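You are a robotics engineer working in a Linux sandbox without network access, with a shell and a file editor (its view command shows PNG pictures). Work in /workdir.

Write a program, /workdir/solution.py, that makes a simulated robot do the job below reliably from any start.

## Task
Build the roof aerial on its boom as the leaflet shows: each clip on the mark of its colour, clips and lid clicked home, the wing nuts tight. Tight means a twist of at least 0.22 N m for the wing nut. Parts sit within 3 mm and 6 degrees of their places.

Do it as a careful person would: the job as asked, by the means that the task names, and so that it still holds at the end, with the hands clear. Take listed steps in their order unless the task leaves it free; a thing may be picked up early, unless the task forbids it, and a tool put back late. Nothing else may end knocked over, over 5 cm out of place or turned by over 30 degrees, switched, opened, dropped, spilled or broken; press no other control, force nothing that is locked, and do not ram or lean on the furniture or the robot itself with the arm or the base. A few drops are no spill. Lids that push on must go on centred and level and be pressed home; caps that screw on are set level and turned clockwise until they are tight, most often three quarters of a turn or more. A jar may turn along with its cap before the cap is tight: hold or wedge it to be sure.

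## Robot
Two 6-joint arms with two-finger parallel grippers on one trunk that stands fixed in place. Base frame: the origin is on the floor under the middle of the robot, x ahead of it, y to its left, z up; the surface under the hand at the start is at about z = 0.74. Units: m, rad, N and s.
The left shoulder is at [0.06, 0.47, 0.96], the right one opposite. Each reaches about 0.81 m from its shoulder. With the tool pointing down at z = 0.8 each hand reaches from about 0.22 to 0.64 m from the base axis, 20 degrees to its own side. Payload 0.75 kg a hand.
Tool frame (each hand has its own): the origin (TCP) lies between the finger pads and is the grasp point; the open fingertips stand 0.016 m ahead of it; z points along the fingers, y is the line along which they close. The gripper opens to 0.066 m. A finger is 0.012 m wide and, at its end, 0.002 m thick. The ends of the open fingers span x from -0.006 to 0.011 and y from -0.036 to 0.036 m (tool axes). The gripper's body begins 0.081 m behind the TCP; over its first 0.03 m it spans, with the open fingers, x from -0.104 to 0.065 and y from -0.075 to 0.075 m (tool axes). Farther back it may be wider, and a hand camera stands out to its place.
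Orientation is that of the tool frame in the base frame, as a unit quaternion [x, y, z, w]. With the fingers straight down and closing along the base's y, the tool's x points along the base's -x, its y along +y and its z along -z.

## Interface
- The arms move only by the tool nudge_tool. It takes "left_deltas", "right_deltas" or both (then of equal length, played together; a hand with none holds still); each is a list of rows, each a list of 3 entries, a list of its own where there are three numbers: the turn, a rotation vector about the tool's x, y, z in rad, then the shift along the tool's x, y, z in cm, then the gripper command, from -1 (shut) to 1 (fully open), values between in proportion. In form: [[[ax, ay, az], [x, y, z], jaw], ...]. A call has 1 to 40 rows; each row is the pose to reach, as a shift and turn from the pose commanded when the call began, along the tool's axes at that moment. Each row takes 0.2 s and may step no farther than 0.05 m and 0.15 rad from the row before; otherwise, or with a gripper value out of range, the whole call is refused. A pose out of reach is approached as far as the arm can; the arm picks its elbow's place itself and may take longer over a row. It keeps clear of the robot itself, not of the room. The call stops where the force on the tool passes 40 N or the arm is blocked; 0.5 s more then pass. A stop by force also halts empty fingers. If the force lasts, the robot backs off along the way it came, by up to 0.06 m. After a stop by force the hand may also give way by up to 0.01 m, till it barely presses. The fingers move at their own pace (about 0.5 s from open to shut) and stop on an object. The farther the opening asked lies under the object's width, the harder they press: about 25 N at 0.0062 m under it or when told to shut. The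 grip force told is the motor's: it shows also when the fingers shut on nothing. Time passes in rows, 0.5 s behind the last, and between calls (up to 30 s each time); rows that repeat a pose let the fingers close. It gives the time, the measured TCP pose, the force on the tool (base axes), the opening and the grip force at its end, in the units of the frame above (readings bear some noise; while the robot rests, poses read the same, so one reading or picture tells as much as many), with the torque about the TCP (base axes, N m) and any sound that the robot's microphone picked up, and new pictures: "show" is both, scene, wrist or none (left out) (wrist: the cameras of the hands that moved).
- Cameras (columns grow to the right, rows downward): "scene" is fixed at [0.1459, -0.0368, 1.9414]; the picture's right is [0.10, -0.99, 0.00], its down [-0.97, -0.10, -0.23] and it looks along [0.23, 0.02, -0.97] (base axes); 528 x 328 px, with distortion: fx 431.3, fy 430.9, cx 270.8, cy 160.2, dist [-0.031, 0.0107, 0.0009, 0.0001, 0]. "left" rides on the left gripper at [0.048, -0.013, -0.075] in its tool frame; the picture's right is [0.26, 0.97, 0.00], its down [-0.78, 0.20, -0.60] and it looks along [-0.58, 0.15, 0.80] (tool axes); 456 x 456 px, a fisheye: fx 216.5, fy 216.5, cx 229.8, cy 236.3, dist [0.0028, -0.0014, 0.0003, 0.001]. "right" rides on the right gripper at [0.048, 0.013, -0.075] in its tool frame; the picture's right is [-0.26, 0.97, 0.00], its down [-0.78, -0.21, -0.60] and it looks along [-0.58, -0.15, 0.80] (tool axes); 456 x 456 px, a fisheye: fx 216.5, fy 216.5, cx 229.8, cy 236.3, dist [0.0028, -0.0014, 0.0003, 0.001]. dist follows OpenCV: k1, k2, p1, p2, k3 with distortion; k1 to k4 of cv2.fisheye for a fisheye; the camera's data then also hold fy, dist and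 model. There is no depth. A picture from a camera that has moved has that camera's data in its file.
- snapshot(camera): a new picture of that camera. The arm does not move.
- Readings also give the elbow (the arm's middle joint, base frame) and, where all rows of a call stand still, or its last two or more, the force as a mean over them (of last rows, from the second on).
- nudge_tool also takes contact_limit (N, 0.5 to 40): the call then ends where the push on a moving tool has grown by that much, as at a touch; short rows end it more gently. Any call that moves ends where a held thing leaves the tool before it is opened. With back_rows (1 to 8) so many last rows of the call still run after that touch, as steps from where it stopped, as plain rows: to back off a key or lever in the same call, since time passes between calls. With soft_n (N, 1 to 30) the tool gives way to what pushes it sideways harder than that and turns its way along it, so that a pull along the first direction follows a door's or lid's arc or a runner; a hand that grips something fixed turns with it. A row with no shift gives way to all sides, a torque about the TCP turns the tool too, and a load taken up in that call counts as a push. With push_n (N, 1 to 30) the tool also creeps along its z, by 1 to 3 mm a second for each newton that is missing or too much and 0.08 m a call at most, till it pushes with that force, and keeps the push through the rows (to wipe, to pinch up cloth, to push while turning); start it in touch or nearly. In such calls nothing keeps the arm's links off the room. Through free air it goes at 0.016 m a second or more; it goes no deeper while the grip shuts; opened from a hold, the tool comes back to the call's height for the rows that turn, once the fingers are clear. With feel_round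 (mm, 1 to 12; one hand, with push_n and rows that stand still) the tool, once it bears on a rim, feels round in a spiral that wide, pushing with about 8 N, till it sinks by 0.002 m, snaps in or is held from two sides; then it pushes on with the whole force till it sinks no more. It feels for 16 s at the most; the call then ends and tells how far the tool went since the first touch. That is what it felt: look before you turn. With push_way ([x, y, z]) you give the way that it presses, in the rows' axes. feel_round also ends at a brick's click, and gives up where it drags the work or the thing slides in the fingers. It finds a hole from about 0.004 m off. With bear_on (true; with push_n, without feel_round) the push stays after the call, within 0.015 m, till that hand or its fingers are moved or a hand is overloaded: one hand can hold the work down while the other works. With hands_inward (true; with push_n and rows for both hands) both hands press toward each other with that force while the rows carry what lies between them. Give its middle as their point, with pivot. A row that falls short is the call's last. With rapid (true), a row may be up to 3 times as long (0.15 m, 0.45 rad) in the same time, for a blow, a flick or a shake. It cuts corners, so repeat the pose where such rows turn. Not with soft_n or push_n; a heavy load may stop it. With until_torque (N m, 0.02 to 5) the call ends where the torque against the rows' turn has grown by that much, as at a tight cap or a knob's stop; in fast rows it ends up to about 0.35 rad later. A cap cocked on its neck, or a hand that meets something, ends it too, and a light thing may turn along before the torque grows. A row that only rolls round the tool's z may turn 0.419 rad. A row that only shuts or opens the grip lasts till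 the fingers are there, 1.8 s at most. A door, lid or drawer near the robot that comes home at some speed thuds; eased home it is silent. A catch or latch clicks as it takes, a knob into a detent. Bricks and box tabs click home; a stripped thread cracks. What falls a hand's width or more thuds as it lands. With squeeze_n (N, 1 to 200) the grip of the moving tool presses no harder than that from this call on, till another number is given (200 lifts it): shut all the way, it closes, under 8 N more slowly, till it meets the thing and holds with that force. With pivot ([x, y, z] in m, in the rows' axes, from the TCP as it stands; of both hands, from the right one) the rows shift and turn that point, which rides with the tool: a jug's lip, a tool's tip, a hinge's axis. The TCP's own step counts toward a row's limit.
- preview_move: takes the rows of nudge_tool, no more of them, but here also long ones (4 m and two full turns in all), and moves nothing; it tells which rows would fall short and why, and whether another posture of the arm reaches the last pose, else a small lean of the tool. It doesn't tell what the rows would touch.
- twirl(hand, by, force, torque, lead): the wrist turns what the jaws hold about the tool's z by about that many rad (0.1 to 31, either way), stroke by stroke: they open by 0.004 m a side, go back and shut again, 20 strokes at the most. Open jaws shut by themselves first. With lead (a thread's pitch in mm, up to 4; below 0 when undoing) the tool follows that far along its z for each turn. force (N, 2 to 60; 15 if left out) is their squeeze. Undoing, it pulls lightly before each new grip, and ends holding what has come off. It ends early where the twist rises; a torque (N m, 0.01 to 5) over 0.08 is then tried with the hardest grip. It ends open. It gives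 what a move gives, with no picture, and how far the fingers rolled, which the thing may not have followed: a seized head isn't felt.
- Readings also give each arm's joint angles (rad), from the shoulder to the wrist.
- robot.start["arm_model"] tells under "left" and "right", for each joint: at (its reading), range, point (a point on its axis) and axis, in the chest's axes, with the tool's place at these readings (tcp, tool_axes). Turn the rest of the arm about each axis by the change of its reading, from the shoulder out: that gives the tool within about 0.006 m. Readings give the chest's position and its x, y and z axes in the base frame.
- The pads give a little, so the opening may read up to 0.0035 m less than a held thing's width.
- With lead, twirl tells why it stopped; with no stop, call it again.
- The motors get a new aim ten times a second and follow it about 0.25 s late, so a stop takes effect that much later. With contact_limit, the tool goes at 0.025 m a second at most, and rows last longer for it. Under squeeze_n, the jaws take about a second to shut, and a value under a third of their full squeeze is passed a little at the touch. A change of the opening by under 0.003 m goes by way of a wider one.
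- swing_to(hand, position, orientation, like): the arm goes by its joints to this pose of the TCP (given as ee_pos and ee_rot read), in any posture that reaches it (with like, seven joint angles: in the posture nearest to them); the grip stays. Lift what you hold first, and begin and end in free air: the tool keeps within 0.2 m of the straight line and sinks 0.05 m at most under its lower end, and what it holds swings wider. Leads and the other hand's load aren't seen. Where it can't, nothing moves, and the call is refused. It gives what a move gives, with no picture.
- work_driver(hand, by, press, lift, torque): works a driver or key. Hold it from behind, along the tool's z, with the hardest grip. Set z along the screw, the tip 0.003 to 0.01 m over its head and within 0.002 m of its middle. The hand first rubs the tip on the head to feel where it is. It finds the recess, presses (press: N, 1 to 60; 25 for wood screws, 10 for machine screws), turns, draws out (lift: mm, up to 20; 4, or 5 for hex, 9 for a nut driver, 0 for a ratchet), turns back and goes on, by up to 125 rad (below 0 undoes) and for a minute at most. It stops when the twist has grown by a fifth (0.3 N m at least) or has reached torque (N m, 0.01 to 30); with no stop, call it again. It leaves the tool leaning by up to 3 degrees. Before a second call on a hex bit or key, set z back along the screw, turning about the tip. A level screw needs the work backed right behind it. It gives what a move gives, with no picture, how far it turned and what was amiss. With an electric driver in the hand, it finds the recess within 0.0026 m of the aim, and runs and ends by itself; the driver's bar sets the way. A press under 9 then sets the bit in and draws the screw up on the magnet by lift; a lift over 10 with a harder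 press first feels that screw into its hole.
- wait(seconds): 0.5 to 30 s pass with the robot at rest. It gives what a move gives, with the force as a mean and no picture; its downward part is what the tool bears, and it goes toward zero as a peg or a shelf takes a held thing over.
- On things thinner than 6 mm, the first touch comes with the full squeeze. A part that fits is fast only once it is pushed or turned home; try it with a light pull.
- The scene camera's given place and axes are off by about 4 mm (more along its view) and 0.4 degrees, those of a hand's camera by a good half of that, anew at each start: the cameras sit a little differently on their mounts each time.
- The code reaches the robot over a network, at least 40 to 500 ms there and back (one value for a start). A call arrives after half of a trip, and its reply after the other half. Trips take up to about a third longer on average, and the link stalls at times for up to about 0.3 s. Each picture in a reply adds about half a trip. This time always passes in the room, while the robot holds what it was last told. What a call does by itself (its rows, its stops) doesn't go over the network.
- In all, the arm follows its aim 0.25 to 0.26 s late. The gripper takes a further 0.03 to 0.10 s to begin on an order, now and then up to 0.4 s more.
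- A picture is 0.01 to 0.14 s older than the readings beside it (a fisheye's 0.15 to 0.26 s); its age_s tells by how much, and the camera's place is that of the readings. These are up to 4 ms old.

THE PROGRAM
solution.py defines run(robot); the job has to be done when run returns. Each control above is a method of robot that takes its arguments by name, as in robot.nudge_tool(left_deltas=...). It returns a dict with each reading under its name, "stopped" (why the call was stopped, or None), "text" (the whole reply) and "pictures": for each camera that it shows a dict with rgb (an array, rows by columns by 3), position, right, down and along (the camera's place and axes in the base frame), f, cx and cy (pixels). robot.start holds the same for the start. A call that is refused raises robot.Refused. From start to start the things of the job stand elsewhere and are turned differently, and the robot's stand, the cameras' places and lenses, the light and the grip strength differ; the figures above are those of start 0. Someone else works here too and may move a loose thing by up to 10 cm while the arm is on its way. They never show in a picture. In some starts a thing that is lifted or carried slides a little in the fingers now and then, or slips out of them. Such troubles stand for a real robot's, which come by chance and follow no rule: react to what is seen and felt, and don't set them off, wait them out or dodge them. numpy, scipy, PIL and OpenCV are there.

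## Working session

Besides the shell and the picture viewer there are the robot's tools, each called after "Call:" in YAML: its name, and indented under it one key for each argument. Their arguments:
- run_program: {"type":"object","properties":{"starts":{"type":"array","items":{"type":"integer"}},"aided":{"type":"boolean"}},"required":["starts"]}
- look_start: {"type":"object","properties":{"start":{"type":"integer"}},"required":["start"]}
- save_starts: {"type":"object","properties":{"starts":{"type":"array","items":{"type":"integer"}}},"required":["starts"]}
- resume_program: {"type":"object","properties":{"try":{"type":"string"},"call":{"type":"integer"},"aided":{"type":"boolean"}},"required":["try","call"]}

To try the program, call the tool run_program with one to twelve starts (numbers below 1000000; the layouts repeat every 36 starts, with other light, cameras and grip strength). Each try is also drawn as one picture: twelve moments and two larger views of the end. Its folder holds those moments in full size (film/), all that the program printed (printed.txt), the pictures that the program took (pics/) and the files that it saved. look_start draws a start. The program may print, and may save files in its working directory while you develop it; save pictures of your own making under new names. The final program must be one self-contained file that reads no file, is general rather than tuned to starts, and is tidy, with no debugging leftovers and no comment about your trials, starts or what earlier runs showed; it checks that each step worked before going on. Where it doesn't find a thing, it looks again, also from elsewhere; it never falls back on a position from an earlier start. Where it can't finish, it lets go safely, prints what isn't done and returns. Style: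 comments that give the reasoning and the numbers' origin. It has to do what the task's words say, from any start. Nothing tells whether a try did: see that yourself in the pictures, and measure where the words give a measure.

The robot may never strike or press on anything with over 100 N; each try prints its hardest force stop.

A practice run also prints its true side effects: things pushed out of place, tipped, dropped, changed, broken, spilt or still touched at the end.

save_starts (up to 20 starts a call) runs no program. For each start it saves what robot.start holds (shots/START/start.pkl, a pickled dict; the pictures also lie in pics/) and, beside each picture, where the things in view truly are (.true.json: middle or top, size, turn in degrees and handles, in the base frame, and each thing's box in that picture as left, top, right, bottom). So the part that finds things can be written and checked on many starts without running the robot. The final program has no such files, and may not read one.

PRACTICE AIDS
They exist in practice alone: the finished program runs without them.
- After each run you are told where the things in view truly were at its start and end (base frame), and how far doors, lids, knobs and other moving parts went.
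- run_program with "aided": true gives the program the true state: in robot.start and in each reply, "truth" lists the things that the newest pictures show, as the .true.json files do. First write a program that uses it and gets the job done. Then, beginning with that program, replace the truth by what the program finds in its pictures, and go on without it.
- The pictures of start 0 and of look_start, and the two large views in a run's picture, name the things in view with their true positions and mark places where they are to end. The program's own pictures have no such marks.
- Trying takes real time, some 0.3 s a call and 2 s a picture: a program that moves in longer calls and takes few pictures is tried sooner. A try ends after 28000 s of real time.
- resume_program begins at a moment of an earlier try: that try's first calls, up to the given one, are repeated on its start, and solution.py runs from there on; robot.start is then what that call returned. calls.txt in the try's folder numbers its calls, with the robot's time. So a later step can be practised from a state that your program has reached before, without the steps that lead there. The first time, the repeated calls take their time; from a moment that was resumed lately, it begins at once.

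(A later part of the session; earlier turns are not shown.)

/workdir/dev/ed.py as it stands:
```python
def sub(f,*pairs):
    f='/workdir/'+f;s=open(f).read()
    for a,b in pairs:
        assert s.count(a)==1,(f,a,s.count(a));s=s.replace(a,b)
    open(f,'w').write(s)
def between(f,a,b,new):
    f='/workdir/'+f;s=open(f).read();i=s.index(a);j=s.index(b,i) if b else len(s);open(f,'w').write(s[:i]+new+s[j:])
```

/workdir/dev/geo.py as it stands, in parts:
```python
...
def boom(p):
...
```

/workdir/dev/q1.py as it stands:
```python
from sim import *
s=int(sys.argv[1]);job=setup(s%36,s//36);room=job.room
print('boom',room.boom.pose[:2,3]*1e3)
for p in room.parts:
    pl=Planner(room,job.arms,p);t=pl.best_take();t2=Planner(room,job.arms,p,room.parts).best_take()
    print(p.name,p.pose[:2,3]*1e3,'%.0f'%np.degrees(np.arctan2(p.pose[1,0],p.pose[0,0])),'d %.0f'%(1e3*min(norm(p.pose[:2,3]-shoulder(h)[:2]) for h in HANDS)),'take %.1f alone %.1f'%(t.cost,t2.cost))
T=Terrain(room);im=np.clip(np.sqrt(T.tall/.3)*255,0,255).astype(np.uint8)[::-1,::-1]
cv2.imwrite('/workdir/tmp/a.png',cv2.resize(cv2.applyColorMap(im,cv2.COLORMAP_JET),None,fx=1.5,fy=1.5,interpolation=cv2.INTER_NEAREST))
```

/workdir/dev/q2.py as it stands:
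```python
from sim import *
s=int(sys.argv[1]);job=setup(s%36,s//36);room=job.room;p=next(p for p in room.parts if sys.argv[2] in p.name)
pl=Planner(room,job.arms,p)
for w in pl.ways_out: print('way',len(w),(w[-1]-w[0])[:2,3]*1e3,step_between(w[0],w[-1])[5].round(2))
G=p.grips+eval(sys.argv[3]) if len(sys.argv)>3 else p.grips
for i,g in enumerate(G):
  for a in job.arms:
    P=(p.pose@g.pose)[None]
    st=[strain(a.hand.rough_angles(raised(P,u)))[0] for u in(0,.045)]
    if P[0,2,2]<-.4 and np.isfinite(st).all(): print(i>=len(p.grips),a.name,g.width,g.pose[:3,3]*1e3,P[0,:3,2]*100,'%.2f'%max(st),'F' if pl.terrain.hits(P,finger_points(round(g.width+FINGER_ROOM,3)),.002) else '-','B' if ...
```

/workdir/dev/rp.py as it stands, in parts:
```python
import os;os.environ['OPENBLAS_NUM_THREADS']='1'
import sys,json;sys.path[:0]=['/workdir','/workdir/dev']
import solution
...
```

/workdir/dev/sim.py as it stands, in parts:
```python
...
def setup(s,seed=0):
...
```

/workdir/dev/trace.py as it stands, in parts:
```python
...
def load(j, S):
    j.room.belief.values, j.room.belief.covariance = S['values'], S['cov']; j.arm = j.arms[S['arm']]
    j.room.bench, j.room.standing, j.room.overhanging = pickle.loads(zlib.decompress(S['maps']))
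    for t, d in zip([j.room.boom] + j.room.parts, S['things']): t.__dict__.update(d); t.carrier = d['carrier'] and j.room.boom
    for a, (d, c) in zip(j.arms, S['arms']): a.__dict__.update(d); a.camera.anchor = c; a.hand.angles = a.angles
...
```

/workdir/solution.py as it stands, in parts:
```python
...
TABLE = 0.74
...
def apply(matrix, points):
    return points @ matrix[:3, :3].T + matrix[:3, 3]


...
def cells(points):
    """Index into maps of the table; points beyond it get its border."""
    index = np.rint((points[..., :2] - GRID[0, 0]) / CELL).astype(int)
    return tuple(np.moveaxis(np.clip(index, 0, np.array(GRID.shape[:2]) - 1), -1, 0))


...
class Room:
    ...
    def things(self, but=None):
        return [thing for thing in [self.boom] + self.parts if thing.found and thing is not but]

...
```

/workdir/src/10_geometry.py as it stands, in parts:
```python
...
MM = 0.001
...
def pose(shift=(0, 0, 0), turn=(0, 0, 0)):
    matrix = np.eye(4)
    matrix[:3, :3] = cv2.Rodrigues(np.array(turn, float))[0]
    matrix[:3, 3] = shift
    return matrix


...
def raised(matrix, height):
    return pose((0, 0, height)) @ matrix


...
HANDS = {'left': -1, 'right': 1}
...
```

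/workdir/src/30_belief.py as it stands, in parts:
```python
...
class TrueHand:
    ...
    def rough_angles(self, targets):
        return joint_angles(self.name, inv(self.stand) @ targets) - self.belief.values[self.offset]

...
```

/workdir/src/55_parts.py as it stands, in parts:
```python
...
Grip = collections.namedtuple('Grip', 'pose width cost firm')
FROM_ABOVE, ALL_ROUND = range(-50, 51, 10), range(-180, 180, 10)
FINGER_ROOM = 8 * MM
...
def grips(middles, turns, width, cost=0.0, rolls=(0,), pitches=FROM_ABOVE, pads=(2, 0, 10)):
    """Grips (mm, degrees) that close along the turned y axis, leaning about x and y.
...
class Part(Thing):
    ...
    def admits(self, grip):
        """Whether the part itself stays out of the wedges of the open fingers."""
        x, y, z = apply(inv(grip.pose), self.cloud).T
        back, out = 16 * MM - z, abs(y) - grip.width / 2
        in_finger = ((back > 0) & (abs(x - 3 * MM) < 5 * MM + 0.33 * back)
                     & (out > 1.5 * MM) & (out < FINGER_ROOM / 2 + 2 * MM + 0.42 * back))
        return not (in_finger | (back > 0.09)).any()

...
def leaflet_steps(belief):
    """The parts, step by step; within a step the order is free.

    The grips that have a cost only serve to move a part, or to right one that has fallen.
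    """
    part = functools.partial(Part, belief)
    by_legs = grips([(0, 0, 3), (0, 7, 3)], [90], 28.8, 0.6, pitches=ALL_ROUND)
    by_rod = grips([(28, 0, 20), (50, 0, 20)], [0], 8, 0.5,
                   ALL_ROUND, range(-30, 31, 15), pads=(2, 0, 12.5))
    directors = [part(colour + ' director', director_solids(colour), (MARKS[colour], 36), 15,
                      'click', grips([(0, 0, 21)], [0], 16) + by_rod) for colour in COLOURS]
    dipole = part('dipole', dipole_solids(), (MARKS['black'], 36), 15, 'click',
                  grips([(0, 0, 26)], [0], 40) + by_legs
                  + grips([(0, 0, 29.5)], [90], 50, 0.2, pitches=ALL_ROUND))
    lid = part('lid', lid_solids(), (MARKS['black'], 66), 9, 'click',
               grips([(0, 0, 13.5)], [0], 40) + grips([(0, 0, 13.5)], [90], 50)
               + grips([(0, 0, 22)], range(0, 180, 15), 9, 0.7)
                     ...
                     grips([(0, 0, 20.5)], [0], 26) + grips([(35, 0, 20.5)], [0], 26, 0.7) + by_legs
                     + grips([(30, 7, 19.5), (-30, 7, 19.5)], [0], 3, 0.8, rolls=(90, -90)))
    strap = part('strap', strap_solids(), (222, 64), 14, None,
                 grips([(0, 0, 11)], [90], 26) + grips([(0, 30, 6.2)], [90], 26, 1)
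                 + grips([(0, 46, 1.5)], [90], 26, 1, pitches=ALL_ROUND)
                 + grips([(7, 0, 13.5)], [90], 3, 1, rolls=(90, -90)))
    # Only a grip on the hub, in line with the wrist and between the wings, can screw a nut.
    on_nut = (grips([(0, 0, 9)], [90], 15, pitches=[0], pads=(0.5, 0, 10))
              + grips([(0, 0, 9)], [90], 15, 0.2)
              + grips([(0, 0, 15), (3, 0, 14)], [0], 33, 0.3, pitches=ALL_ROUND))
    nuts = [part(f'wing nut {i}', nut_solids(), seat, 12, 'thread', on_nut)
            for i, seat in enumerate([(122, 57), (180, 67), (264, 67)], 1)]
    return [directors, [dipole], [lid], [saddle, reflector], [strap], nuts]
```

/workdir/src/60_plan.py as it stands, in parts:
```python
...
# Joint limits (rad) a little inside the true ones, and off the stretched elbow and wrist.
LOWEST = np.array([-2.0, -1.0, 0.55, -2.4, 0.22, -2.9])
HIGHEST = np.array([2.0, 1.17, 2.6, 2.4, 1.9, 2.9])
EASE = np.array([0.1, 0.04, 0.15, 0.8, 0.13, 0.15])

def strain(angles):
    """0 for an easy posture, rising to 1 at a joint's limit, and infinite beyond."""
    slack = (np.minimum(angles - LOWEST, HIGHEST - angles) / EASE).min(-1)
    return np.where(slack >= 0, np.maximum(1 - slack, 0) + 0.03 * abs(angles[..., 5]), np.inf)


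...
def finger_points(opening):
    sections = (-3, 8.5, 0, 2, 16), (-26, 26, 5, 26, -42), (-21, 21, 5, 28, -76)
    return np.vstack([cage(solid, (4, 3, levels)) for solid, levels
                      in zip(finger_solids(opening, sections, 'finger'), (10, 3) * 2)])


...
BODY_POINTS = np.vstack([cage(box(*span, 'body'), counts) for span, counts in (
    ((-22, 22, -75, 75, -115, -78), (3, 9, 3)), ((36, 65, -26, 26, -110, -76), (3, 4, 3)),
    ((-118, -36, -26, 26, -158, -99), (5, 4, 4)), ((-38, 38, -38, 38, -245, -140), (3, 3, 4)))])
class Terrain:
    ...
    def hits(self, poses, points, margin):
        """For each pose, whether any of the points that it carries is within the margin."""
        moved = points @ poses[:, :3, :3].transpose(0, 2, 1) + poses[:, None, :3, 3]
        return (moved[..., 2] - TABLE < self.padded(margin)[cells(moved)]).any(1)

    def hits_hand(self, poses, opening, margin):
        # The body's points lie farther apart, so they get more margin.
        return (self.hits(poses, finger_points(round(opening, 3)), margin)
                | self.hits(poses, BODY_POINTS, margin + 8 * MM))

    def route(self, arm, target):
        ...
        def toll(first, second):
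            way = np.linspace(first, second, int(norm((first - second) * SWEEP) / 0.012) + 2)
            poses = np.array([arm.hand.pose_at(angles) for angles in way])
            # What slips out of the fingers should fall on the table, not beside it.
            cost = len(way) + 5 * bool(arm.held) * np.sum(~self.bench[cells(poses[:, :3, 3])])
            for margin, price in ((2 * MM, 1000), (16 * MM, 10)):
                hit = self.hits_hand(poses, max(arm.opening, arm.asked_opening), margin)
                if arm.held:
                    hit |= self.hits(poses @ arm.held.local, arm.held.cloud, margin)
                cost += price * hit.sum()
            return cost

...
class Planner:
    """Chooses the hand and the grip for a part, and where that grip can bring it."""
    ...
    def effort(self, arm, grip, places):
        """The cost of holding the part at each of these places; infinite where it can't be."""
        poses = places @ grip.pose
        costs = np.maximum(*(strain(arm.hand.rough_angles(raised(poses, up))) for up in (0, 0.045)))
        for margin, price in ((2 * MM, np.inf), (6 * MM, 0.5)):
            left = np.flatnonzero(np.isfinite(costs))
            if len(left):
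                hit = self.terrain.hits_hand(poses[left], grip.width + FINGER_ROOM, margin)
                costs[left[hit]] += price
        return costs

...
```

View /workdir/start0/pics/000_scene.png

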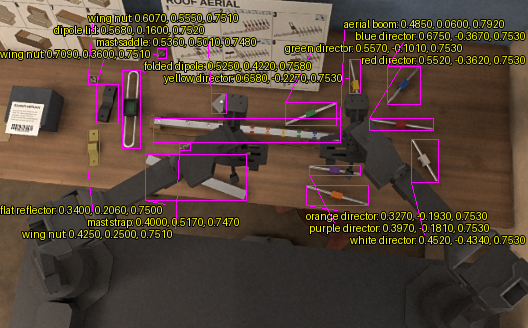

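```bash
cd /workdir/dev; python3 q2.py 0 "nut 2" "grips([(0,0,10.5)],[70,90,110],15,.4,rolls=(-15,15))+grips([(0,0,16)],[0],33,.4,rolls=(-15,15))" | grep -e '- -'; echo; python3 q2.py 2 blue "grips([(0,0,21),(7,0,21)],[0],16,1,rolls=(-20,-15,15,20),pitches=range(-50,51,5))+grips([(22,0,20),(28,0,20)],[0],8,.5,range(-50,51,5),range(-50,51,5),pads=(2,0,12.5))" | grep -e '- [-B]' | head -30
```

```text
True right 0.016 [ 5.7  4.  32. ] [ 68.9  29.1 -66.4] 0.92 - B
```

```bash
cd /workdir/dev; cat > q3.py <<'E'
from sim import *
s=int(sys.argv[1]);job=setup(s%36,s//36);room=job.room;p=next(p for p in room.parts if sys.argv[2] in p.name)
pl=Planner(room,job.arms,p);R=[]
for mid,turns,w,rolls,pitches,pads in eval(sys.argv[3]):
 for t,r,q in itertools.product(turns,rolls,pitches):
  for g in grips([mid],[t],w,1,[r],[q],pads):
   for a in job.arms:
    P=(p.pose@g.pose)[None]
    st=[strain(a.hand.rough_angles(raised(P,u)))[0] for u in(0,.045)]
    if np.isfinite(st).all() and p.admits(g):
        f=sum(not pl.terrain.hits(P,finger_points(round(g.width+FINGER_ROOM,3)),m*MM)[0] for m in (0,2,4,6));b=sum(not pl.terrain.hits(P,BODY_POINTS,m*MM)[0] for m in range(0,14,2))
        if f and b:R.append((min(2*f+2,2*b-2),2*f-2,2*b-2,a.name,mid,t,r,q,round(max(st),2)))
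for r in sorted(R)[::-1][:14]:print(r)
E
python3 q3.py 0 "nut 2" "[((0,0,10.5),[70,80,90,100,110],15,(-30,-20,-10,0,10,20,30),FROM_ABOVE,(2,0,10)),((0,0,16),[0],33,(-30,-20,-10,0,10,20,30),FROM_ABOVE,(2,0,10))]"; echo;  python3 q3.py 2 blue "[((x,0,21),[0],16,(-20,-10,0,10,20),range(-50,51,5),(2,0,10)) for x in (0,7)]+[((x,0,20),[0],8,range(-70,71,10),range(-50,51,5),(2,0,12.5)) for x in (22,28,36)]"; grep -n "rolls\|ROLL" ../tmp/src_ctx3/55_parts.py
```

```text
(10, 6, 10, 'left', (0, 0, 10.5), 110, -10, -40, np.float64(0.02))
(6, 6, 6, 'left', (0, 0, 10.5), 110, 0, -40, np.float64(0.49))
(6, 6, 6, 'left', (0, 0, 10.5), 100, -10, 30, np.float64(0.52))
(6, 6, 6, 'left', (0, 0, 10.5), 90, -10, 30, np.float64(0.07))
(6, 6, 6, 'left', (0, 0, 10.5), 80, -20, 30, np.float64(0.07))
(4, 6, 4, 'left', (0, 0, 10.5), 100, 0, -40, np.float64(0.03))
(4, 6, 4, 'left', (0, 0, 10.5), 80, 20, -40, np.float64(0.57))
(2, 6, 2, 'left', (0, 0, 16), 0, 20, 10, np.float64(0.06))
(2, 6, 2, 'left', (0, 0, 10.5), 110, 10, 30, np.float64(0.28))
(2, 6, 2, 'left', (0, 0, 10.5), 90, 10, -40, np.float64(0.07))
(2, 6, 2, 'left', (0, 0, 10.5), 90, -10, 20, np.float64(0.08))
(2, 6, 2, 'left', (0, 0, 10.5), 90, -20, 30, np.float64(0.08))
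(2, 6, 2, 'left', (0, 0, 10.5), 80, -20, 40, np.float64(0.59))
(2, 6, 2, 'left', (0, 0, 10.5), 70, -20, 30, np.float64(0.06))

(2, 0, 2, 'right', (22, 0, 20), 0, -30, 20, np.float64(1.03))
11:def grips(middles, turns, width, cost=0.0, rolls=(0, 12, -12), pitches=PITCHES):
15:            np.array(middles) * MM, *map(np.radians, (turns, (0, 180), rolls, pitches))):
48:                   rolls=PITCHES, pitches=range(-30, 31, 15))
55:               + grips([(0, 0, 22)], range(0, 180, 15), 9, 0.5, rolls=[0]))
64:    by_hub = grips([(0, 0, 9)], [90], 15, rolls=[0], pitches=[0])
```

```bash
cd /workdir/dev; python3 - <<'E'
from rp import *
S=pickle.load(open('/workdir/shots/0/start.pkl','rb'))
m=S['arm_model']['right']
print([ (j['range']) for j in (m['joints'] if isinstance(m,dict) and 'joints' in m else m)])
import glob
np.set_printoptions(precision=3)
for f in sorted(glob.glob('/workdir/runs/02[123]*/log.pkl')):
    L=pickle.load(open(f,'rb'));A=np.array([o[h+'_joint angles'] for n,k,o in L for h in HANDS if h+'_joint angles' in o]);print(f[14:26],A.min(0),A.max(0))
E
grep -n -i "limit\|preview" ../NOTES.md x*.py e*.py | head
```

```text
x2.py:5:        th = P[n]; seat = pick(a, th, seat, yaw, floor, w); bring(a, th, seat, h); lower(a, th, seat, (4, 8, 12), limit=15); release(a, th, w)
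x2.py:6:    th = P['nut3']; seat = pick(a, th, at(264, 67), 0, 9, 33); bring(a, th, seat, 11); lower(a, th, raised(seat, .006), (3, 6, 9), limit=12); look(a, th, 'on')
xa.py:50:def lower(a, th, seat, depths=(4, 8, 12, 16, 20, 25, 30), limit=30):
xa.py:55:        if sound(o) or o['stopped'] or a.force[2] > limit: break
e2.py:22:        print(robot.preview_move(left_deltas=[[[0, 0, 0], [0, 0, 1], 1]]))
e2.py:23:        print(robot.preview_move(left_deltas=[[[0, 0, 0], [-40, 0, 1], 1]]))Traceback (most recent call last):
  File "<stdin>", line 4, in <module>
TypeError: string indices must be integers, not 'str'
```

```bash
cd /workdir/dev; python3 - <<'E'
from rp import *
S=pickle.load(open('/workdir/shots/0/start.pkl','rb'))
m=S['arm_model']['right']
print(m['range'])
import glob
np.set_printoptions(precision=3)
for f in sorted(glob.glob('/workdir/runs/02[123]*/log.pkl')):
    L=pickle.load(open(f,'rb'));A=np.array([o[h+'_joint angles'] for n,k,o in L for h in HANDS if h+'_joint angles' in o]);print(f[14:26],A.min(0),A.max(0))
E
```

```text
[[-3.05433, 3.05433], [-1.81514, 1.22173], [0.0, 0.0], [0.03491, 3.10669], [-3.05433, 3.05433], [-1.8326, 2.19911], [-3.05433, 3.05433]]
021_start37/ [-0.419 -0.375  0.     0.717 -0.391  0.325 -2.112] [1.133 1.075 0.    2.433 0.834 1.566 2.335]
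021_start51/ [-0.415 -0.384  0.     0.337 -0.679  0.38  -2.206] [1.182 1.213 0.    2.443 0.215 1.861 2.037]
021_start52/ [-0.415 -0.38   0.     0.686 -0.199  0.403 -2.105] [1.011 1.038 0.    2.461 0.527 1.665 1.361]
021_start59/ [-0.534 -0.384  0.     0.984 -0.161  0.846 -0.51 ] [0.962 0.627 0.    2.159 0.108 1.541 0.899]
022_start36/ [-0.408 -0.367  0.     0.974 -0.185  0.281 -2.487] [1.073 0.969 0.    2.152 0.099 1.738 1.073]
022_start37/ [-0.408 -0.372  0.     0.97  -0.124  0.431 -0.469] [0.941 0.63  0.    2.424 0.079 1.543 0.939]
022_start39/ [-0.424 -0.375  0.     0.787 -0.169  0.511 -1.925] [1.072 1.08  0.    2.386 0.424 1.752 1.447]
022_start40/ [-0.431 -0.394  0.     0.752 -0.63   0.424 -1.454] [0.955 1.157 0.    2.395 0.468 1.752 1.487]
022_start41/ [-0.501 -0.379  0.     0.75  -0.195  0.463 -1.724] [1.021 1.082 0.    2.389 0.464 1.731 1.627]
022_start43/ [-0.417 -0.37   0.     0.627 -0.654  0.475 -2.445] [1.011 1.115 0.    2.417 0.265 1.66  1.318]
023_start36/ [ 0.192  0.044  0.     0.991 -0.012  1.    -0.162] [1.073 0.696 0.    1.861 0.016 1.738 1.073]
023_start37/ [ 0.192 -0.007  0.     1.087 -0.007  1.033 -0.164] [0.941 0.705 0.    1.841 0.009 1.52  1.077]
```

```bash
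cd /workdir/dev; python3 - <<'E'
from ed import *
sub('src/60_plan.py',
("""LOWEST = np.array([-2.0, -1.0, 0.55, -2.4, 0.22, -2.9])
HIGHEST = np.array([2.0, 1.17, 2.6, 2.4, 1.9, 2.9])
EASE = np.array([0.1, 0.04, 0.15, 0.8, 0.13, 0.15])""",
"""LOWEST = np.array([-2.0, -1.0, 0.45, -2.4, 0.22, -2.9])
HIGHEST = np.array([2.0, 1.205, 2.6, 2.4, 2.0, 2.9])
EASE = np.array([0.1, 0.075, 0.25, 0.8, 0.2, 0.15])"""),
("""        # The body's points lie farther apart, so they get more margin.
        return (self.hits(poses, finger_points(round(opening, 3)), margin)
                | self.hits(poses, BODY_POINTS, margin + 8 * MM))""",
"""        # The body's points lie farther apart, so they get more margin.
        return (self.hits(poses, finger_points(round(opening, 3)), margin)
                | self.hits(poses, BODY_POINTS, min(4 * margin, margin + 8 * MM)))"""),
("((2 * MM, np.inf), (6 * MM, 0.5))","((0, np.inf), (2 * MM, 2), (6 * MM, 0.5))"),
("((2 * MM, 1000), (16 * MM, 10))","((0, 1000), (4 * MM, 100), (16 * MM, 10))"),
)
sub('src/55_parts.py',
("""    by_rod = grips([(28, 0, 20), (50, 0, 20)], [0], 8, 0.5,
                   ALL_ROUND, range(-30, 31, 15), pads=(2, 0, 12.5))""",
"""    by_rod = grips([(23, 0, 20), (36, 0, 20), (55, 0, 20)], [0], 8, 0.5,
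                   ALL_ROUND, range(-30, 31, 10), pads=(2, 0, 12.5))"""),
("""              + grips([(0, 0, 9)], [90], 15, 0.2)
""","""              + grips([(0, 0, 9)], [70, 90, 110], 15, 0.2)
              + grips([(0, 0, 10)], [70, 90, 110], 15, 1, ASKEW)
"""),
("FROM_ABOVE, ALL_ROUND = range(-50, 51, 10), range(-180, 180, 10)","FROM_ABOVE, ALL_ROUND, ASKEW = range(-50, 51, 10), range(-180, 180, 10), (-12, 12)"),
)
E
./mk.sh; python3 q1.py 0 | grep nut; python3 q1.py 2 | grep -e blue -e lid
```

```text
wing nut 1 [425. 250.] -148 d 426 take 0.0 alone 0.0
wing nut 2 [709. 360.] 54 d 658 take 1.7 alone 1.7
wing nut 3 [607. 555.] 137 d 554 take 0.1 alone 0.1
blue director [613.  -5.] -176 d 723 take inf alone inf
lid [658. 116.] 72 d 695 take 1.0 alone 1.0
```

```bash
cd /workdir/dev; python3 q3.py 2 blue "[((x,0,z),[0],16,(-20,-12,0,12,20),range(-50,51,5),(2,0,10)) for x in (0,7) for z in (21,25)]+[((x,0,20),[0],8,range(-70,71,10),range(-50,51,5),(2,0,12.5)) for x in (22,23,28,36)]"; python3 - <<'E'
from sim import *
job=setup(2);room=job.room;p=room.parts[4];pl=Planner(room,job.arms,p)
for g in p.grips:
    for a in job.arms:
        e=pl.effort(a,g,p.pose[None])
        if np.isfinite(e): print(a.name,g.pose[:3,3]*1e3,g.pose[:3,2]*100,e,[pl.effort(a,g,w) for w in pl.ways_out])
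E
```

```text
(8, 6, 8, 'right', (0, 0, 25), 0, -20, 35, np.float64(1.05))
(8, 4, 8, 'right', (7, 0, 25), 0, 20, -35, np.float64(0.64))
(6, 6, 6, 'right', (7, 0, 25), 0, -20, 40, np.float64(1.03))
(6, 2, 8, 'right', (7, 0, 25), 0, -20, 35, np.float64(0.56))
(6, 2, 6, 'right', (23, 0, 20), 0, 40, -15, np.float64(0.95))
(4, 2, 4, 'right', (23, 0, 20), 0, 30, -20, np.float64(0.66))
(4, 2, 4, 'right', (22, 0, 20), 0, 30, -20, np.float64(0.73))
(4, 0, 12, 'right', (23, 0, 20), 0, 20, -25, np.float64(1.01))
(4, 0, 12, 'right', (22, 0, 20), 0, -20, 25, np.float64(0.91))
(4, 0, 6, 'right', (7, 0, 25), 0, 12, -45, np.float64(0.84))
(4, 0, 4, 'right', (7, 0, 25), 0, 20, -40, np.float64(0.22))
(2, 6, 2, 'right', (0, 0, 25), 0, 20, -40, np.float64(0.63))
(2, 4, 2, 'right', (7, 0, 25), 0, -20, 45, np.float64(0.76))
(2, 4, 2, 'right', (0, 0, 25), 0, -20, 40, np.float64(0.59))
right [29.2  6.5 31.3] [-34.2 -47.  -81.4] [3.] [array([ 3.,  3., inf, inf, inf]), array([ 3.,  3., inf, inf, inf]), array([ 3.,  3., inf, inf, inf]), array([ 3.,  3., inf, inf, inf, inf]), array([ 3.,  3., inf, inf, inf, inf]), array([ 3.,  3., inf, inf, inf, inf])]
left [25.4 -7.2 32.5] [-34.2  47.  -81.4] [3.5] [array([3.5, 3.4, inf, inf, inf]), array([3.5, 3.4, inf, inf, inf]), array([3.5, 3.4, inf, inf, inf]), array([3.5, 3.4, inf, inf, inf, inf]), array([3.5, 3.4, inf, inf, inf, inf]), array([3.5, 3.4, inf, inf, inf, inf])]
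right [25.4  7.2 32.5] [-34.2 -47.  -81.4] [3.2] [array([3.2, 3.1, inf, inf, inf]), array([3.2, 3.1, inf, inf, inf]), array([3.2, 3.1, inf, inf, inf]), array([3.2, 3.1, inf, inf, inf, inf]), array([3.2, 3.1, inf, inf, inf, inf]), array([3.2, 3.1, 2.8, inf, inf, inf])]
```

```bash
cd /workdir/dev; python3 - <<'E'
from ed import *
between('src/60_plan.py',"        self.low, self.tall = room.standing.copy()","        self.roofs, self.bench",
'''        kit = np.zeros_like(room.standing)
        placed = [(thing, thing.pose) for thing in room.things() if thing not in without]
        for thing, place in placed + [(part, room.boom.pose @ part.seats[0]) for part in fitted]:
            skin = apply(place, thing.skin)
            np.maximum.at(kit, cells(skin), np.float32(skin[:, 2] - TABLE))
        # A lying part can pass under the boom and under all that is fitted to it.
        self.low = np.maximum(room.standing, kit * (kit < 45 * MM))
        self.tall = np.max([room.standing, room.overhanging, kit], axis=0)
''')
E
./mk.sh; python3 q1.py 2 | grep -e blue -e lid; ./mk.sh trace; mkdir -p ../tmp/simcopy; cat ../src/[0-9]*.py logwrap.py > ../tmp/simcopy/solution.py; sed -i "s#sys.path\[:0\]=\['/workdir','/workdir/dev'\]#sys.path[:0]=[os.environ.get('SOL','/workdir'),'/workdir/dev']#" rp.py; (SOL=/workdir/tmp/simcopy nohup python3 sim.py 0 2 {4..13} {15..35} > ../tmp/sim_all 2>&1 &)
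```

```text
blue director [613.  -5.] -176 d 723 take 4.1 alone 4.1
lid [658. 116.] 72 d 695 take 1.0 alone 1.0
```

Call:
run_program:
  starts: [37,41,44,46,51,52,54,57]
  aided: true

```text
start 37: the program ran to its end; ended at 1903 s after 838 calls; force stops 0; side effects: none; picture: runs/024_start37/film.png
truly, at the start (base frame, m): flat reflector middle [0.489, 0.35, 0.75], turned -91.0 degrees; mast saddle middle [0.319, 0.524, 0.748], turned -170.0 degrees; mast strap middle [0.509, 0.528, 0.747], turned 153.0 degrees; red director middle [0.321, -0.177, 0.753], turned 15.0 degrees; orange director middle [0.276, -0.395, 0.753], turned 1.0 degrees; yellow director middle [0.538, -0.373, 0.753], turned 2.0 degrees; green director middle [0.385, -0.446, 0.753], turned 3.0 degrees; blue director middle [0.68, -0.167, 0.753], turned -84.0 degrees; purple director middle [0.461, -0.386, 0.753], turned -145.0 degrees; white director middle [0.666, -0.302, 0.753], turned -98.0 degrees; folded dipole middle [0.43, 0.416, 0.758], turned -89.0 degrees; dipole lid middle [0.528, -0.047, 0.752], turned -88.0 degrees; wing nut middle [0.303, 0.21, 0.751], turned 53.0 degrees; wing nut middle [0.515, 0.176, 0.751], turned 77.0 degrees; wing nut middle [0.318, 0.017, 0.751], turned -108.0 degrees; aerial boom middle [0.435, 0.01, 0.792], turned -90.0 degrees
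truly, at the end (base frame, m): flat reflector middle [0.435, 0.132, 0.786], turned -90.0 degrees; mast saddle middle [0.435, 0.233, 0.796], turned 90.0 degrees; mast strap middle [0.435, 0.233, 0.811], turned 90.0 degrees; red director middle [0.435, 0.01, 0.79], turned -90.0 degrees; orange director middle [0.435, -0.034, 0.79], turned -90.0 degrees; yellow director middle [0.435, -0.078, 0.79], turned -90.0 degrees; green director middle [0.435, -0.122, 0.79], turned 91.0 degrees; blue director middle [0.435, -0.166, 0.79], turned -90.0 degrees; purple director middle [0.435, -0.21, 0.79], turned -89.0 degrees; white director middle [0.435, -0.254, 0.79], turned -90.0 degrees; folded dipole middle [0.435, 0.07, 0.794], turned -90.0 degrees; dipole lid middle [0.435, 0.07, 0.82], turned 90.0 degrees; wing nut middle [0.435, 0.132, 0.808], turned 110.0 degrees; wing nut middle [0.435, 0.19, 0.818], turned 112.0 degrees; wing nut middle [0.435, 0.274, 0.818], turned -69.0 degrees; address label middle [0.399, 0.645, 0.815], turned -90.0 degrees
Trying the wing nut 1 again: it has slid in the fingers.
Trying the wing nut 3 again: it has slid in the fingers.
calls 839 pics 137 cpu 415 wall 3046

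start 41: the program ran to its end; ended at 2428 s after 1211 calls; force stops 0; side effects: none; picture: runs/024_start41/film.png
truly, at the start (base frame, m): flat reflector middle [0.461, 0.388, 0.75], turned -88.0 degrees; mast saddle middle [0.306, 0.563, 0.748], turned -99.0 degrees; mast strap middle [0.393, 0.554, 0.747], turned -105.0 degrees; red director middle [0.436, -0.351, 0.753], turned -8.0 degrees; orange director middle [0.377, -0.154, 0.753], turned -26.0 degrees; yellow director middle [0.667, -0.177, 0.753], turned 90.0 degrees; green director middle [0.32, -0.364, 0.753], turned -122.0 degrees; blue director middle [0.618, -0.364, 0.753], turned -61.0 degrees; purple director middle [0.288, -0.201, 0.753], turned -8.0 degrees; white director middle [0.506, -0.409, 0.753], turned 4.0 degrees; folded dipole middle [0.429, 0.448, 0.758], turned -89.0 degrees; dipole lid middle [0.53, 0.162, 0.752], turned -154.0 degrees; wing nut middle [0.275, 0.014, 0.751], turned 67.0 degrees; wing nut middle [0.533, 0.281, 0.751], turned 85.0 degrees; wing nut middle [0.345, 0.133, 0.751], turned -124.0 degrees; aerial boom middle [0.435, 0.06, 0.792], turned -90.0 degrees
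truly, at the end (base frame, m): flat reflector middle [0.435, 0.183, 0.786], turned -90.0 degrees; mast saddle middle [0.434, 0.282, 0.796], turned 90.0 degrees; mast strap middle [0.434, 0.282, 0.811], turned 90.0 degrees; red director middle [0.435, 0.06, 0.79], turned 91.0 degrees; orange director middle [0.435, 0.016, 0.79], turned 90.0 degrees; yellow director middle [0.435, -0.028, 0.79], turned 91.0 degrees; green director middle [0.435, -0.072, 0.79], turned -90.0 degrees; blue director middle [0.435, -0.116, 0.79], turned -90.0 degrees; purple director middle [0.435, -0.16, 0.79], turned -90.0 degrees; white director middle [0.435, -0.204, 0.79], turned -90.0 degrees; folded dipole middle [0.435, 0.12, 0.794], turned -90.0 degrees; dipole lid middle [0.435, 0.12, 0.819], turned -90.0 degrees; wing nut middle [0.435, 0.324, 0.818], turned -77.0 degrees; wing nut middle [0.435, 0.182, 0.808], turned 109.0 degrees; wing nut middle [0.435, 0.24, 0.818], turned -65.0 degrees; address label middle [0.399, 0.695, 0.815], turned -90.0 degrees
Trying the red director again: it does not go home.
Trying the wing nut 2 again: it does not go home.
Trying the wing nut 2 again: it has slid in the fingers.
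Trying the wing nut 3 again: it has slid in the fingers.
calls 1212 pics 211 cpu 406 wall 4045

start 44: the program ran to its end; ended at 1846 s after 797 calls; force stops 2, the hardest at 51 N; side effects: none; picture: runs/024_start44/film.png
truly, at the start (base frame, m): flat reflector middle [0.498, 0.289, 0.75], turned -85.0 degrees; mast saddle middle [0.423, 0.125, 0.748], turned -94.0 degrees; mast strap middle [0.555, 0.456, 0.747], turned 64.0 degrees; red director middle [0.526, -0.368, 0.753], turned -85.0 degrees; orange director middle [0.379, -0.177, 0.753], turned -34.0 degrees; yellow director middle [0.571, -0.451, 0.753], turned 166.0 degrees; green director middle [0.712, -0.365, 0.753], turned -39.0 degrees; blue director middle [0.587, -0.201, 0.753], turned 67.0 degrees; purple director middle [0.298, -0.284, 0.753], turned 0.0 degrees; white director middle [0.401, -0.437, 0.753], turned -157.0 degrees; folded dipole middle [0.504, 0.352, 0.758], turned -91.0 degrees; dipole lid middle [0.399, -0.034, 0.752], turned 40.0 degrees; wing nut middle [0.354, 0.141, 0.751], turned 104.0 degrees; wing nut middle [0.361, 0.058, 0.751], turned 49.0 degrees; wing nut middle [0.391, 0.221, 0.751], turned -121.0 degrees; aerial boom middle [0.485, -0.04, 0.792], turned -90.0 degrees
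truly, at the end (base frame, m): flat reflector middle [0.485, 0.081, 0.786], turned 90.0 degrees; mast saddle middle [0.486, 0.182, 0.796], turned -91.0 degrees; mast strap middle [0.486, 0.182, 0.811], turned -91.0 degrees; red director middle [0.485, -0.04, 0.79], turned 90.0 degrees; orange director middle [0.485, -0.084, 0.79], turned -90.0 degrees; yellow director middle [0.485, -0.128, 0.79], turned 90.0 degrees; green director middle [0.485, -0.172, 0.79], turned -90.0 degrees; blue director middle [0.485, -0.216, 0.79], turned 91.0 degrees; purple director middle [0.485, -0.26, 0.79], turned -90.0 degrees; white director middle [0.485, -0.304, 0.79], turned -90.0 degrees; folded dipole middle [0.485, 0.02, 0.794], turned -90.0 degrees; dipole lid middle [0.485, 0.02, 0.819], turned 90.0 degrees; wing nut middle [0.485, 0.14, 0.818], turned 113.0 degrees; wing nut middle [0.485, 0.082, 0.808], turned 108.0 degrees; wing nut middle [0.485, 0.224, 0.824], turned -162.0 degrees; address label middle [0.449, 0.595, 0.815], turned -90.0 degrees
Trying the wing nut 3 again: stopped in row 3 (left hand): the force on the tool passed its limit at 51 N (the readings are from after the stop); the commanded pose is now the measured one.
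Stopped: no hand gets at the wing nut 3. Not fitted: wing nut 3.
calls 798 pics 157 cpu 398 wall 2751

start 46: the program ran to its end; ended at 2250 s after 926 calls; force stops 1, the hardest at 44 N; side effects: none; picture: runs/024_start46/film.png
truly, at the start (base frame, m): flat reflector middle [0.443, 0.34, 0.75], turned -84.0 degrees; mast saddle middle [0.346, 0.132, 0.748], turned -81.0 degrees; mast strap middle [0.513, 0.43, 0.747], turned -35.0 degrees; red director middle [0.646, -0.263, 0.753], turned 106.0 degrees; orange director middle [0.272, -0.36, 0.753], turned 8.0 degrees; yellow director middle [0.484, -0.512, 0.753], turned -180.0 degrees; green director middle [0.384, -0.107, 0.753], turned -156.0 degrees; blue director middle [0.696, -0.407, 0.753], turned -157.0 degrees; purple director middle [0.357, -0.456, 0.753], turned 172.0 degrees; white director middle [0.377, -0.323, 0.753], turned 65.0 degrees; folded dipole middle [0.316, 0.515, 0.758], turned 13.0 degrees; dipole lid middle [0.522, -0.127, 0.752], turned 142.0 degrees; wing nut middle [0.273, 0.032, 0.751], turned 71.0 degrees; wing nut middle [0.575, 0.049, 0.751], turned -123.0 degrees; wing nut middle [0.503, 0.531, 0.751], turned -1.0 degrees; aerial boom middle [0.435, 0.01, 0.792], turned -90.0 degrees
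truly, at the end (base frame, m): flat reflector middle [0.491, 0.161, 0.766], turned -107.0 degrees; mast saddle middle [0.521, 0.257, 0.772], turned -107.0 degrees; mast strap middle [0.521, 0.258, 0.788], turned -107.0 degrees; red director middle [0.456, 0.045, 0.773], turned 74.0 degrees; orange director middle [0.444, 0.002, 0.774], turned -107.0 degrees; yellow director middle [0.431, -0.04, 0.776], turned -107.0 degrees; green director middle [0.418, -0.082, 0.777], turned -107.0 degrees; blue director middle [0.406, -0.124, 0.778], turned -107.0 degrees; purple director middle [0.393, -0.166, 0.78], turned 73.0 degrees; white director middle [0.38, -0.208, 0.781], turned 73.0 degrees; folded dipole middle [0.468, 0.079, 0.782], turned 73.0 degrees; dipole lid middle [0.468, 0.071, 0.807], turned -107.0 degrees; wing nut middle [0.266, 0.04, 0.751], turned 85.0 degrees; wing nut middle [0.575, 0.049, 0.751], turned -123.0 degrees; wing nut middle [0.435, 0.136, 0.763], turned 177.0 degrees; address label middle [0.399, 0.645, 0.815], turned -90.0 degrees
Trying the wing nut 1 again: it does not go home.
Trying the wing nut 1 again: it does not go home.
Trying the wing nut 1 again: it is no longer on its stud.
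Stopped: the wing nut 1 is not to be seen. Not fitted: wing nut 1, wing nut 2, wing nut 3.
calls 927 pics 216 cpu 505 wall 3569

start 51: the program ran to its end; ended at 1679 s after 828 calls; force stops 1, the hardest at 45 N; side effects: none; picture: runs/024_start51/film.png
truly, at the start (base frame, m): flat reflector middle [0.435, 0.345, 0.75], turned -90.0 degrees; mast saddle middle [0.317, 0.531, 0.748], turned 173.0 degrees; mast strap middle [0.633, 0.301, 0.747], turned -73.0 degrees; red director middle [0.385, -0.446, 0.753], turned 0.0 degrees; orange director middle [0.356, -0.319, 0.753], turned -88.0 degrees; yellow director middle [0.447, -0.458, 0.753], turned -10.0 degrees; green director middle [0.312, -0.212, 0.753], turned -143.0 degrees; blue director middle [0.628, -0.348, 0.753], turned 122.0 degrees; purple director middle [0.501, -0.206, 0.753], turned -9.0 degrees; white director middle [0.551, -0.024, 0.753], turned -13.0 degrees; folded dipole middle [0.446, 0.438, 0.758], turned 88.0 degrees; dipole lid middle [0.356, -0.045, 0.752], turned 62.0 degrees; wing nut middle [0.578, 0.387, 0.751], turned 4.0 degrees; wing nut middle [0.524, 0.141, 0.751], turned 128.0 degrees; wing nut middle [0.283, 0.243, 0.751], turned 76.0 degrees; aerial boom middle [0.435, 0.01, 0.792], turned -90.0 degrees
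truly, at the end (base frame, m): flat reflector middle [0.435, 0.132, 0.786], turned -90.0 degrees; mast saddle middle [0.435, 0.233, 0.796], turned 90.0 degrees; mast strap middle [0.436, 0.233, 0.811], turned 90.0 degrees; red director middle [0.435, 0.01, 0.79], turned 89.0 degrees; orange director middle [0.435, -0.034, 0.79], turned -90.0 degrees; yellow director middle [0.435, -0.078, 0.79], turned -91.0 degrees; green director middle [0.435, -0.122, 0.79], turned 91.0 degrees; blue director middle [0.435, -0.166, 0.79], turned 90.0 degrees; purple director middle [0.435, -0.21, 0.79], turned -90.0 degrees; white director middle [0.435, -0.254, 0.79], turned -91.0 degrees; folded dipole middle [0.435, 0.07, 0.794], turned 90.0 degrees; dipole lid middle [0.435, 0.07, 0.819], turned -90.0 degrees; wing nut middle [0.435, 0.19, 0.824], turned -172.0 degrees; wing nut middle [0.435, 0.132, 0.808], turned 114.0 degrees; wing nut middle [0.283, 0.243, 0.751], turned 76.0 degrees; address label middle [0.399, 0.645, 0.815], turned -90.0 degrees
Trying the white director again: the fingers missed it.
Trying the wing nut 2 again: stopped in row 3 (left hand): the force on the tool passed its limit at 45 N (the readings are from after the stop); the commanded pose is now the measured one.
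Stopped: the wing nut 2 is not to be seen. Not fitted: wing nut 2, wing nut 3.
calls 829 pics 172 cpu 449 wall 2494

start 52: the program ran to its end; ended at 2051 s after 852 calls; force stops 2, the hardest at 40 N; side effects: none; picture: runs/024_start52/film.png
truly, at the start (base frame, m): flat reflector middle [0.438, 0.359, 0.75], turned -85.0 degrees; mast saddle middle [0.353, 0.53, 0.748], turned 11.0 degrees; mast strap middle [0.491, 0.522, 0.747], turned 175.0 degrees; red director middle [0.445, -0.415, 0.753], turned 3.0 degrees; orange director middle [0.341, -0.224, 0.753], turned 110.0 degrees; yellow director middle [0.507, -0.335, 0.753], turned -16.0 degrees; green director middle [0.304, -0.36, 0.753], turned 23.0 degrees; blue director middle [0.543, -0.535, 0.753], turned 7.0 degrees; purple director middle [0.399, -0.374, 0.753], turned -6.0 degrees; white director middle [0.627, -0.298, 0.753], turned -85.0 degrees; folded dipole middle [0.417, 0.446, 0.758], turned -97.0 degrees; dipole lid middle [0.54, 0.219, 0.752], turned 117.0 degrees; wing nut middle [0.359, -0.093, 0.751], turned -4.0 degrees; wing nut middle [0.637, 0.313, 0.751], turned -16.0 degrees; wing nut middle [0.287, 0.072, 0.751], turned 102.0 degrees; aerial boom middle [0.435, 0.01, 0.792], turned -90.0 degrees
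truly, at the end (base frame, m): flat reflector middle [0.435, 0.132, 0.786], turned -90.0 degrees; mast saddle middle [0.435, 0.232, 0.796], turned -90.0 degrees; mast strap middle [0.435, 0.232, 0.811], turned 90.0 degrees; red director middle [0.435, 0.01, 0.79], turned -90.0 degrees; orange director middle [0.435, -0.034, 0.79], turned 90.0 degrees; yellow director middle [0.435, -0.078, 0.79], turned -90.0 degrees; green director middle [0.435, -0.122, 0.79], turned -90.0 degrees; blue director middle [0.435, -0.166, 0.79], turned 90.0 degrees; purple director middle [0.435, -0.21, 0.79], turned -90.0 degrees; white director middle [0.435, -0.254, 0.79], turned -90.0 degrees; folded dipole middle [0.435, 0.07, 0.794], turned -90.0 degrees; dipole lid middle [0.435, 0.07, 0.819], turned 90.0 degrees; wing nut middle [0.435, 0.132, 0.808], turned -66.0 degrees; wing nut middle [0.435, 0.274, 0.818], turned -69.0 degrees; wing nut middle [0.435, 0.19, 0.818], turned 112.0 degrees; address label middle [0.399, 0.645, 0.815], turned -90.0 degrees
truly, parts that move: brown mailer right inner wall turns from 90 (shut) to 0 (open) degrees: 0 at the start, 0 to 0 on the way, 0 at the end
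Trying the red director again: it is not where it was.
Trying the wing nut 1 again: it has slid in the fingers.
Trying the wing nut 2 again: it has slid in the fingers.
calls 853 pics 140 cpu 395 wall 3155

start 54: the program ran to its end; ended at 7744 s after 4627 calls; force stops 0; side effects: none; picture: runs/024_start54/film.png
truly, at the start (base frame, m): flat reflector middle [0.505, 0.423, 0.75], turned -95.0 degrees; mast saddle middle [0.44, 0.615, 0.748], turned 149.0 degrees; mast strap middle [0.617, 0.605, 0.747], turned -106.0 degrees; red director middle [0.599, -0.336, 0.753], turned 12.0 degrees; orange director middle [0.403, -0.035, 0.753], turned 167.0 degrees; yellow director middle [0.76, -0.277, 0.753], turned -149.0 degrees; green director middle [0.422, -0.233, 0.753], turned 8.0 degrees; blue director middle [0.471, -0.085, 0.753], turned 178.0 degrees; purple director middle [0.367, -0.308, 0.753], turned -4.0 degrees; white director middle [0.617, -0.104, 0.753], turned -46.0 degrees; folded dipole middle [0.573, 0.497, 0.758], turned -89.0 degrees; dipole lid middle [0.615, 0.217, 0.752], turned 39.0 degrees; wing nut middle [0.67, 0.124, 0.751], turned 125.0 degrees; wing nut middle [0.447, 0.08, 0.751], turned 6.0 degrees; wing nut middle [0.385, 0.234, 0.751], turned -92.0 degrees; aerial boom middle [0.535, 0.11, 0.792], turned -90.0 degrees
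truly, at the end (base frame, m): flat reflector middle [0.505, 0.423, 0.75], turned -95.0 degrees; mast saddle middle [0.44, 0.615, 0.748], turned 149.0 degrees; mast strap middle [0.617, 0.605, 0.747], turned -106.0 degrees; red director middle [0.599, -0.336, 0.753], turned 12.0 degrees; orange director middle [0.535, 0.067, 0.791], turned -90.0 degrees; yellow director middle [0.535, 0.022, 0.79], turned -90.0 degrees; green director middle [0.535, -0.021, 0.791], turned 90.0 degrees; blue director middle [0.554, -0.24, 0.753], turned 121.0 degrees; purple director middle [0.429, -0.189, 0.753], turned -59.0 degrees; white director middle [0.456, -0.076, 0.753], turned -150.0 degrees; folded dipole middle [0.573, 0.497, 0.758], turned -89.0 degrees; dipole lid middle [0.615, 0.217, 0.752], turned 39.0 degrees; wing nut middle [0.67, 0.124, 0.751], turned 125.0 degrees; wing nut middle [0.447, 0.08, 0.751], turned 6.0 degrees; wing nut middle [0.385, 0.234, 0.751], turned -92.0 degrees; address label middle [0.499, 0.745, 0.815], turned -90.0 degrees
Trying the blue director again: it does not go home.
Trying the blue director again: it does not go home.
Trying the blue director again: it does not go home.
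Trying the blue director again: it does not go home.
Trying the blue director again: it does not go home.
Trying the blue director again: it does not go home.
Trying the blue director again: it does not go home.
Trying the blue director again: it does not go home.
Trying the white director again: it is not where it was.
Trying the purple director again: it does not go home.
Trying the purple director again: it does not go home.
Trying the purple director again: it does not go home.
Trying the purple director again: it does not go home.
Trying the purple director again: it does not go home.
Trying the purple director again: it does not go home.
Trying the purple director again: it does not go home.
Trying the purple director again: it does not go home.
Trying the purple director again: it does not go home.
Trying the purple director again: it does not go home.
Trying the purple director again: it does not go home.
Trying the purple director again: it does not go home.
Trying the purple director again: it does not go home.
Trying the purple director again: it does not go home.
Stopped: the purple director was tried too often. Not fitted: red director, blue director, purple director, white director, dipole, lid, saddle, reflector, strap, wing nut 1, wing nut 2, wing nut 3.
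calls 4628 pics 776 cpu 1302 wall 12264

start 57: the program did not end by itself; ended at 1428 s after 558 calls; force stops 0; side effects: none; picture: runs/024_start57/film.png
truly, at the start (base frame, m): flat reflector middle [0.487, 0.417, 0.75], turned -89.0 degrees; mast saddle middle [0.468, 0.581, 0.748], turned -161.0 degrees; mast strap middle [0.617, 0.585, 0.747], turned -112.0 degrees; red director middle [0.357, -0.18, 0.753], turned 17.0 degrees; orange director middle [0.472, -0.39, 0.753], turned 174.0 degrees; yellow director middle [0.581, -0.219, 0.753], turned -154.0 degrees; green director middle [0.405, -0.425, 0.753], turned -172.0 degrees; blue director middle [0.597, -0.422, 0.753], turned 156.0 degrees; purple director middle [0.438, -0.211, 0.753], turned 7.0 degrees; white director middle [0.709, -0.273, 0.753], turned 5.0 degrees; folded dipole middle [0.521, 0.476, 0.758], turned -89.0 degrees; dipole lid middle [0.607, -0.027, 0.752], turned 6.0 degrees; wing nut middle [0.317, 0.12, 0.751], turned 91.0 degrees; wing nut middle [0.315, 0.066, 0.751], turned -104.0 degrees; wing nut middle [0.416, 0.354, 0.751], turned -52.0 degrees; aerial boom middle [0.485, 0.06, 0.792], turned -90.0 degrees
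truly, at the end (base frame, m): flat reflector middle [0.487, 0.417, 0.75], turned -89.0 degrees; mast saddle middle [0.389, 0.588, 0.748], turned -45.0 degrees; mast strap middle [0.617, 0.585, 0.747], turned -112.0 degrees; red director middle [0.485, 0.06, 0.79], turned 90.0 degrees; orange director middle [0.485, 0.016, 0.79], turned 90.0 degrees; yellow director middle [0.485, -0.028, 0.79], turned 90.0 degrees; green director middle [0.485, -0.072, 0.79], turned 90.0 degrees; blue director middle [0.485, -0.116, 0.79], turned 89.0 degrees; purple director middle [0.485, -0.16, 0.79], turned -90.0 degrees; white director middle [0.485, -0.204, 0.79], turned -90.0 degrees; folded dipole middle [0.485, 0.12, 0.794], turned -90.0 degrees; dipole lid middle [0.485, 0.12, 0.82], turned 90.0 degrees; wing nut middle [0.317, 0.12, 0.751], turned 91.0 degrees; wing nut middle [0.315, 0.066, 0.751], turned -104.0 degrees; wing nut middle [0.416, 0.354, 0.751], turned -52.0 degrees; address label middle [0.449, 0.695, 0.815], turned -90.0 degrees
Trying the red director again: it is not where it was.
Trying the saddle again: it slipped out of the fingers.
```

```bash
cd /workdir
cat tmp/sim_all | cut -c1-220; ls runs/024_start57 | head -30; cat runs/024_start57/printed.txt; tail -n 12 runs/024_start57/trace.txt; tail -n 12 runs/024_start57/calls.txt | cut -c1-200
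```

```text
0 ok 116s 20 red:R0> red:L10 ora:R30 yel:R20 gre:R14w8s4> blu:R20 lid:L10> n1:L10w15> n2:L32w15>
2 ok 210s 24 red:R0> red:L10 yel:R30w8> yel:L30 blu:R36w8s5> gre:R30 blu:R20 pur:R10 n1:L10w15> ora:R0> ora:L20 lid:L30 ROUTEHIT[130 130]/131> ref:L0> n2:L0> str:L30
calls.txt
film
film.png
pics
printed.txt
solution.py
state122.pk
state158.pk
state187.pk
state235.pk
state262.pk
state277.pk
state300.pk
state324.pk
state35.pk
state362.pk
state395.pk
state414.pk
state470.pk
state489.pk
state524.pk
state53.pk
state555.pk
state78.pk
trace.txt
Trying the red director again: it is not where it was.
Trying the saddle again: it slipped out of the fingers.
498 free_hand saddle
501 seek saddle
524 find saddle True 3 [517.8 457.1 756. ] tilt 180
524   sought true [ 45. 400.   8.] 179.0/0 err [-0.5 -0.7 -0. ] 0/180
524 == t1325 saddle left tilt 180 w32 firm 0 slide 0 cost 17.5 table [394.3 569.7] lean 120
527   look free w39.9 boom 0.00 part 0.83 0.34 true [ 45. 400.   8.] 179.0/0 err [-0.2 -0.5 -0. ] 0/180 
534   look held w31.3 boom 0.89 part 0.74 0.39 true [ 44. 401.  49.] 180.0/0 err [ 0.7 -0.9 -0.4] -1/180 
536   look held w31.3 boom 0.00 part 0.78 0.32 true [-84. 514.  76.] -44.0/60 err [ 2.1 -0.6  0.3] -1/120 
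540 seek saddle
555 find saddle True 3 [377.4 584.7 740. ] tilt 0
555   sought true [-96. 528.   8.] -45.0/0 err [-0.2 -1.3  0.4] 0/0
555 == t1411 saddle left tilt 20 w32 firm 1 slide 0 cost 1.0 seat
547 1386.5 s snapshot
548 1389.7 s nudge_tool
549 1390.0 s snapshot
550 1401.0 s nudge_tool
551 1401.3 s snapshot
552 1406.5 s nudge_tool
553 1406.8 s snapshot
554 1411.3 s nudge_tool
555 1411.6 s snapshot
556 1419.8 s nudge_tool
557 1427.8 s nudge_tool
558 1428.1 s snapshot
```

```bash
cd /workdir; free -m; cat /sys/fs/cgroup/memory.max /sys/fs/cgroup/memory.peak /sys/fs/cgroup/memory.events 2>/dev/null; ps aux --sort=-rss | head -5 | cut -c1-200; df -h /workdir | tail -1; du -sh runs; dmesg 2>/dev/null | tail -3; ls -la runs/024_start57/trace.txt runs/024_start37/trace.txt tmp/sim_all
```

```text
               total        used        free      shared  buff/cache   available
Mem:            3984         306        3741          13         120        3677
Swap:              0           0           0
USER       PID %CPU %MEM    VSZ   RSS TTY      STAT START   TIME COMMAND
root         1  0.6  0.3  65752 13740 ?        S<Ll 13:09   2:59 /process_api --firecracker-init --addr 0.0.0.0:2024 --max-ws-buffer-size 32768 --block-local-connections --log-vsock-port 5002 --contro
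agent    19677  0.0  0.1   7112  4236 ?        R    21:03   0:00 ps aux --sort=-rss
agent      445  0.0  0.0   6092  3568 ?        Ss   13:10   0:00 bash /dev/fd/3
/dev/vda        252G  6.3G   75G   8% /
3.3G	runs
-rw-r--r-- 1 agent agent 19696 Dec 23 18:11 runs/024_start37/trace.txt
-rw-r--r-- 1 agent agent 12112 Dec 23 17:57 runs/024_start57/trace.txt
-rw-r--r-- 1 agent agent   263 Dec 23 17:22 tmp/sim_all
```

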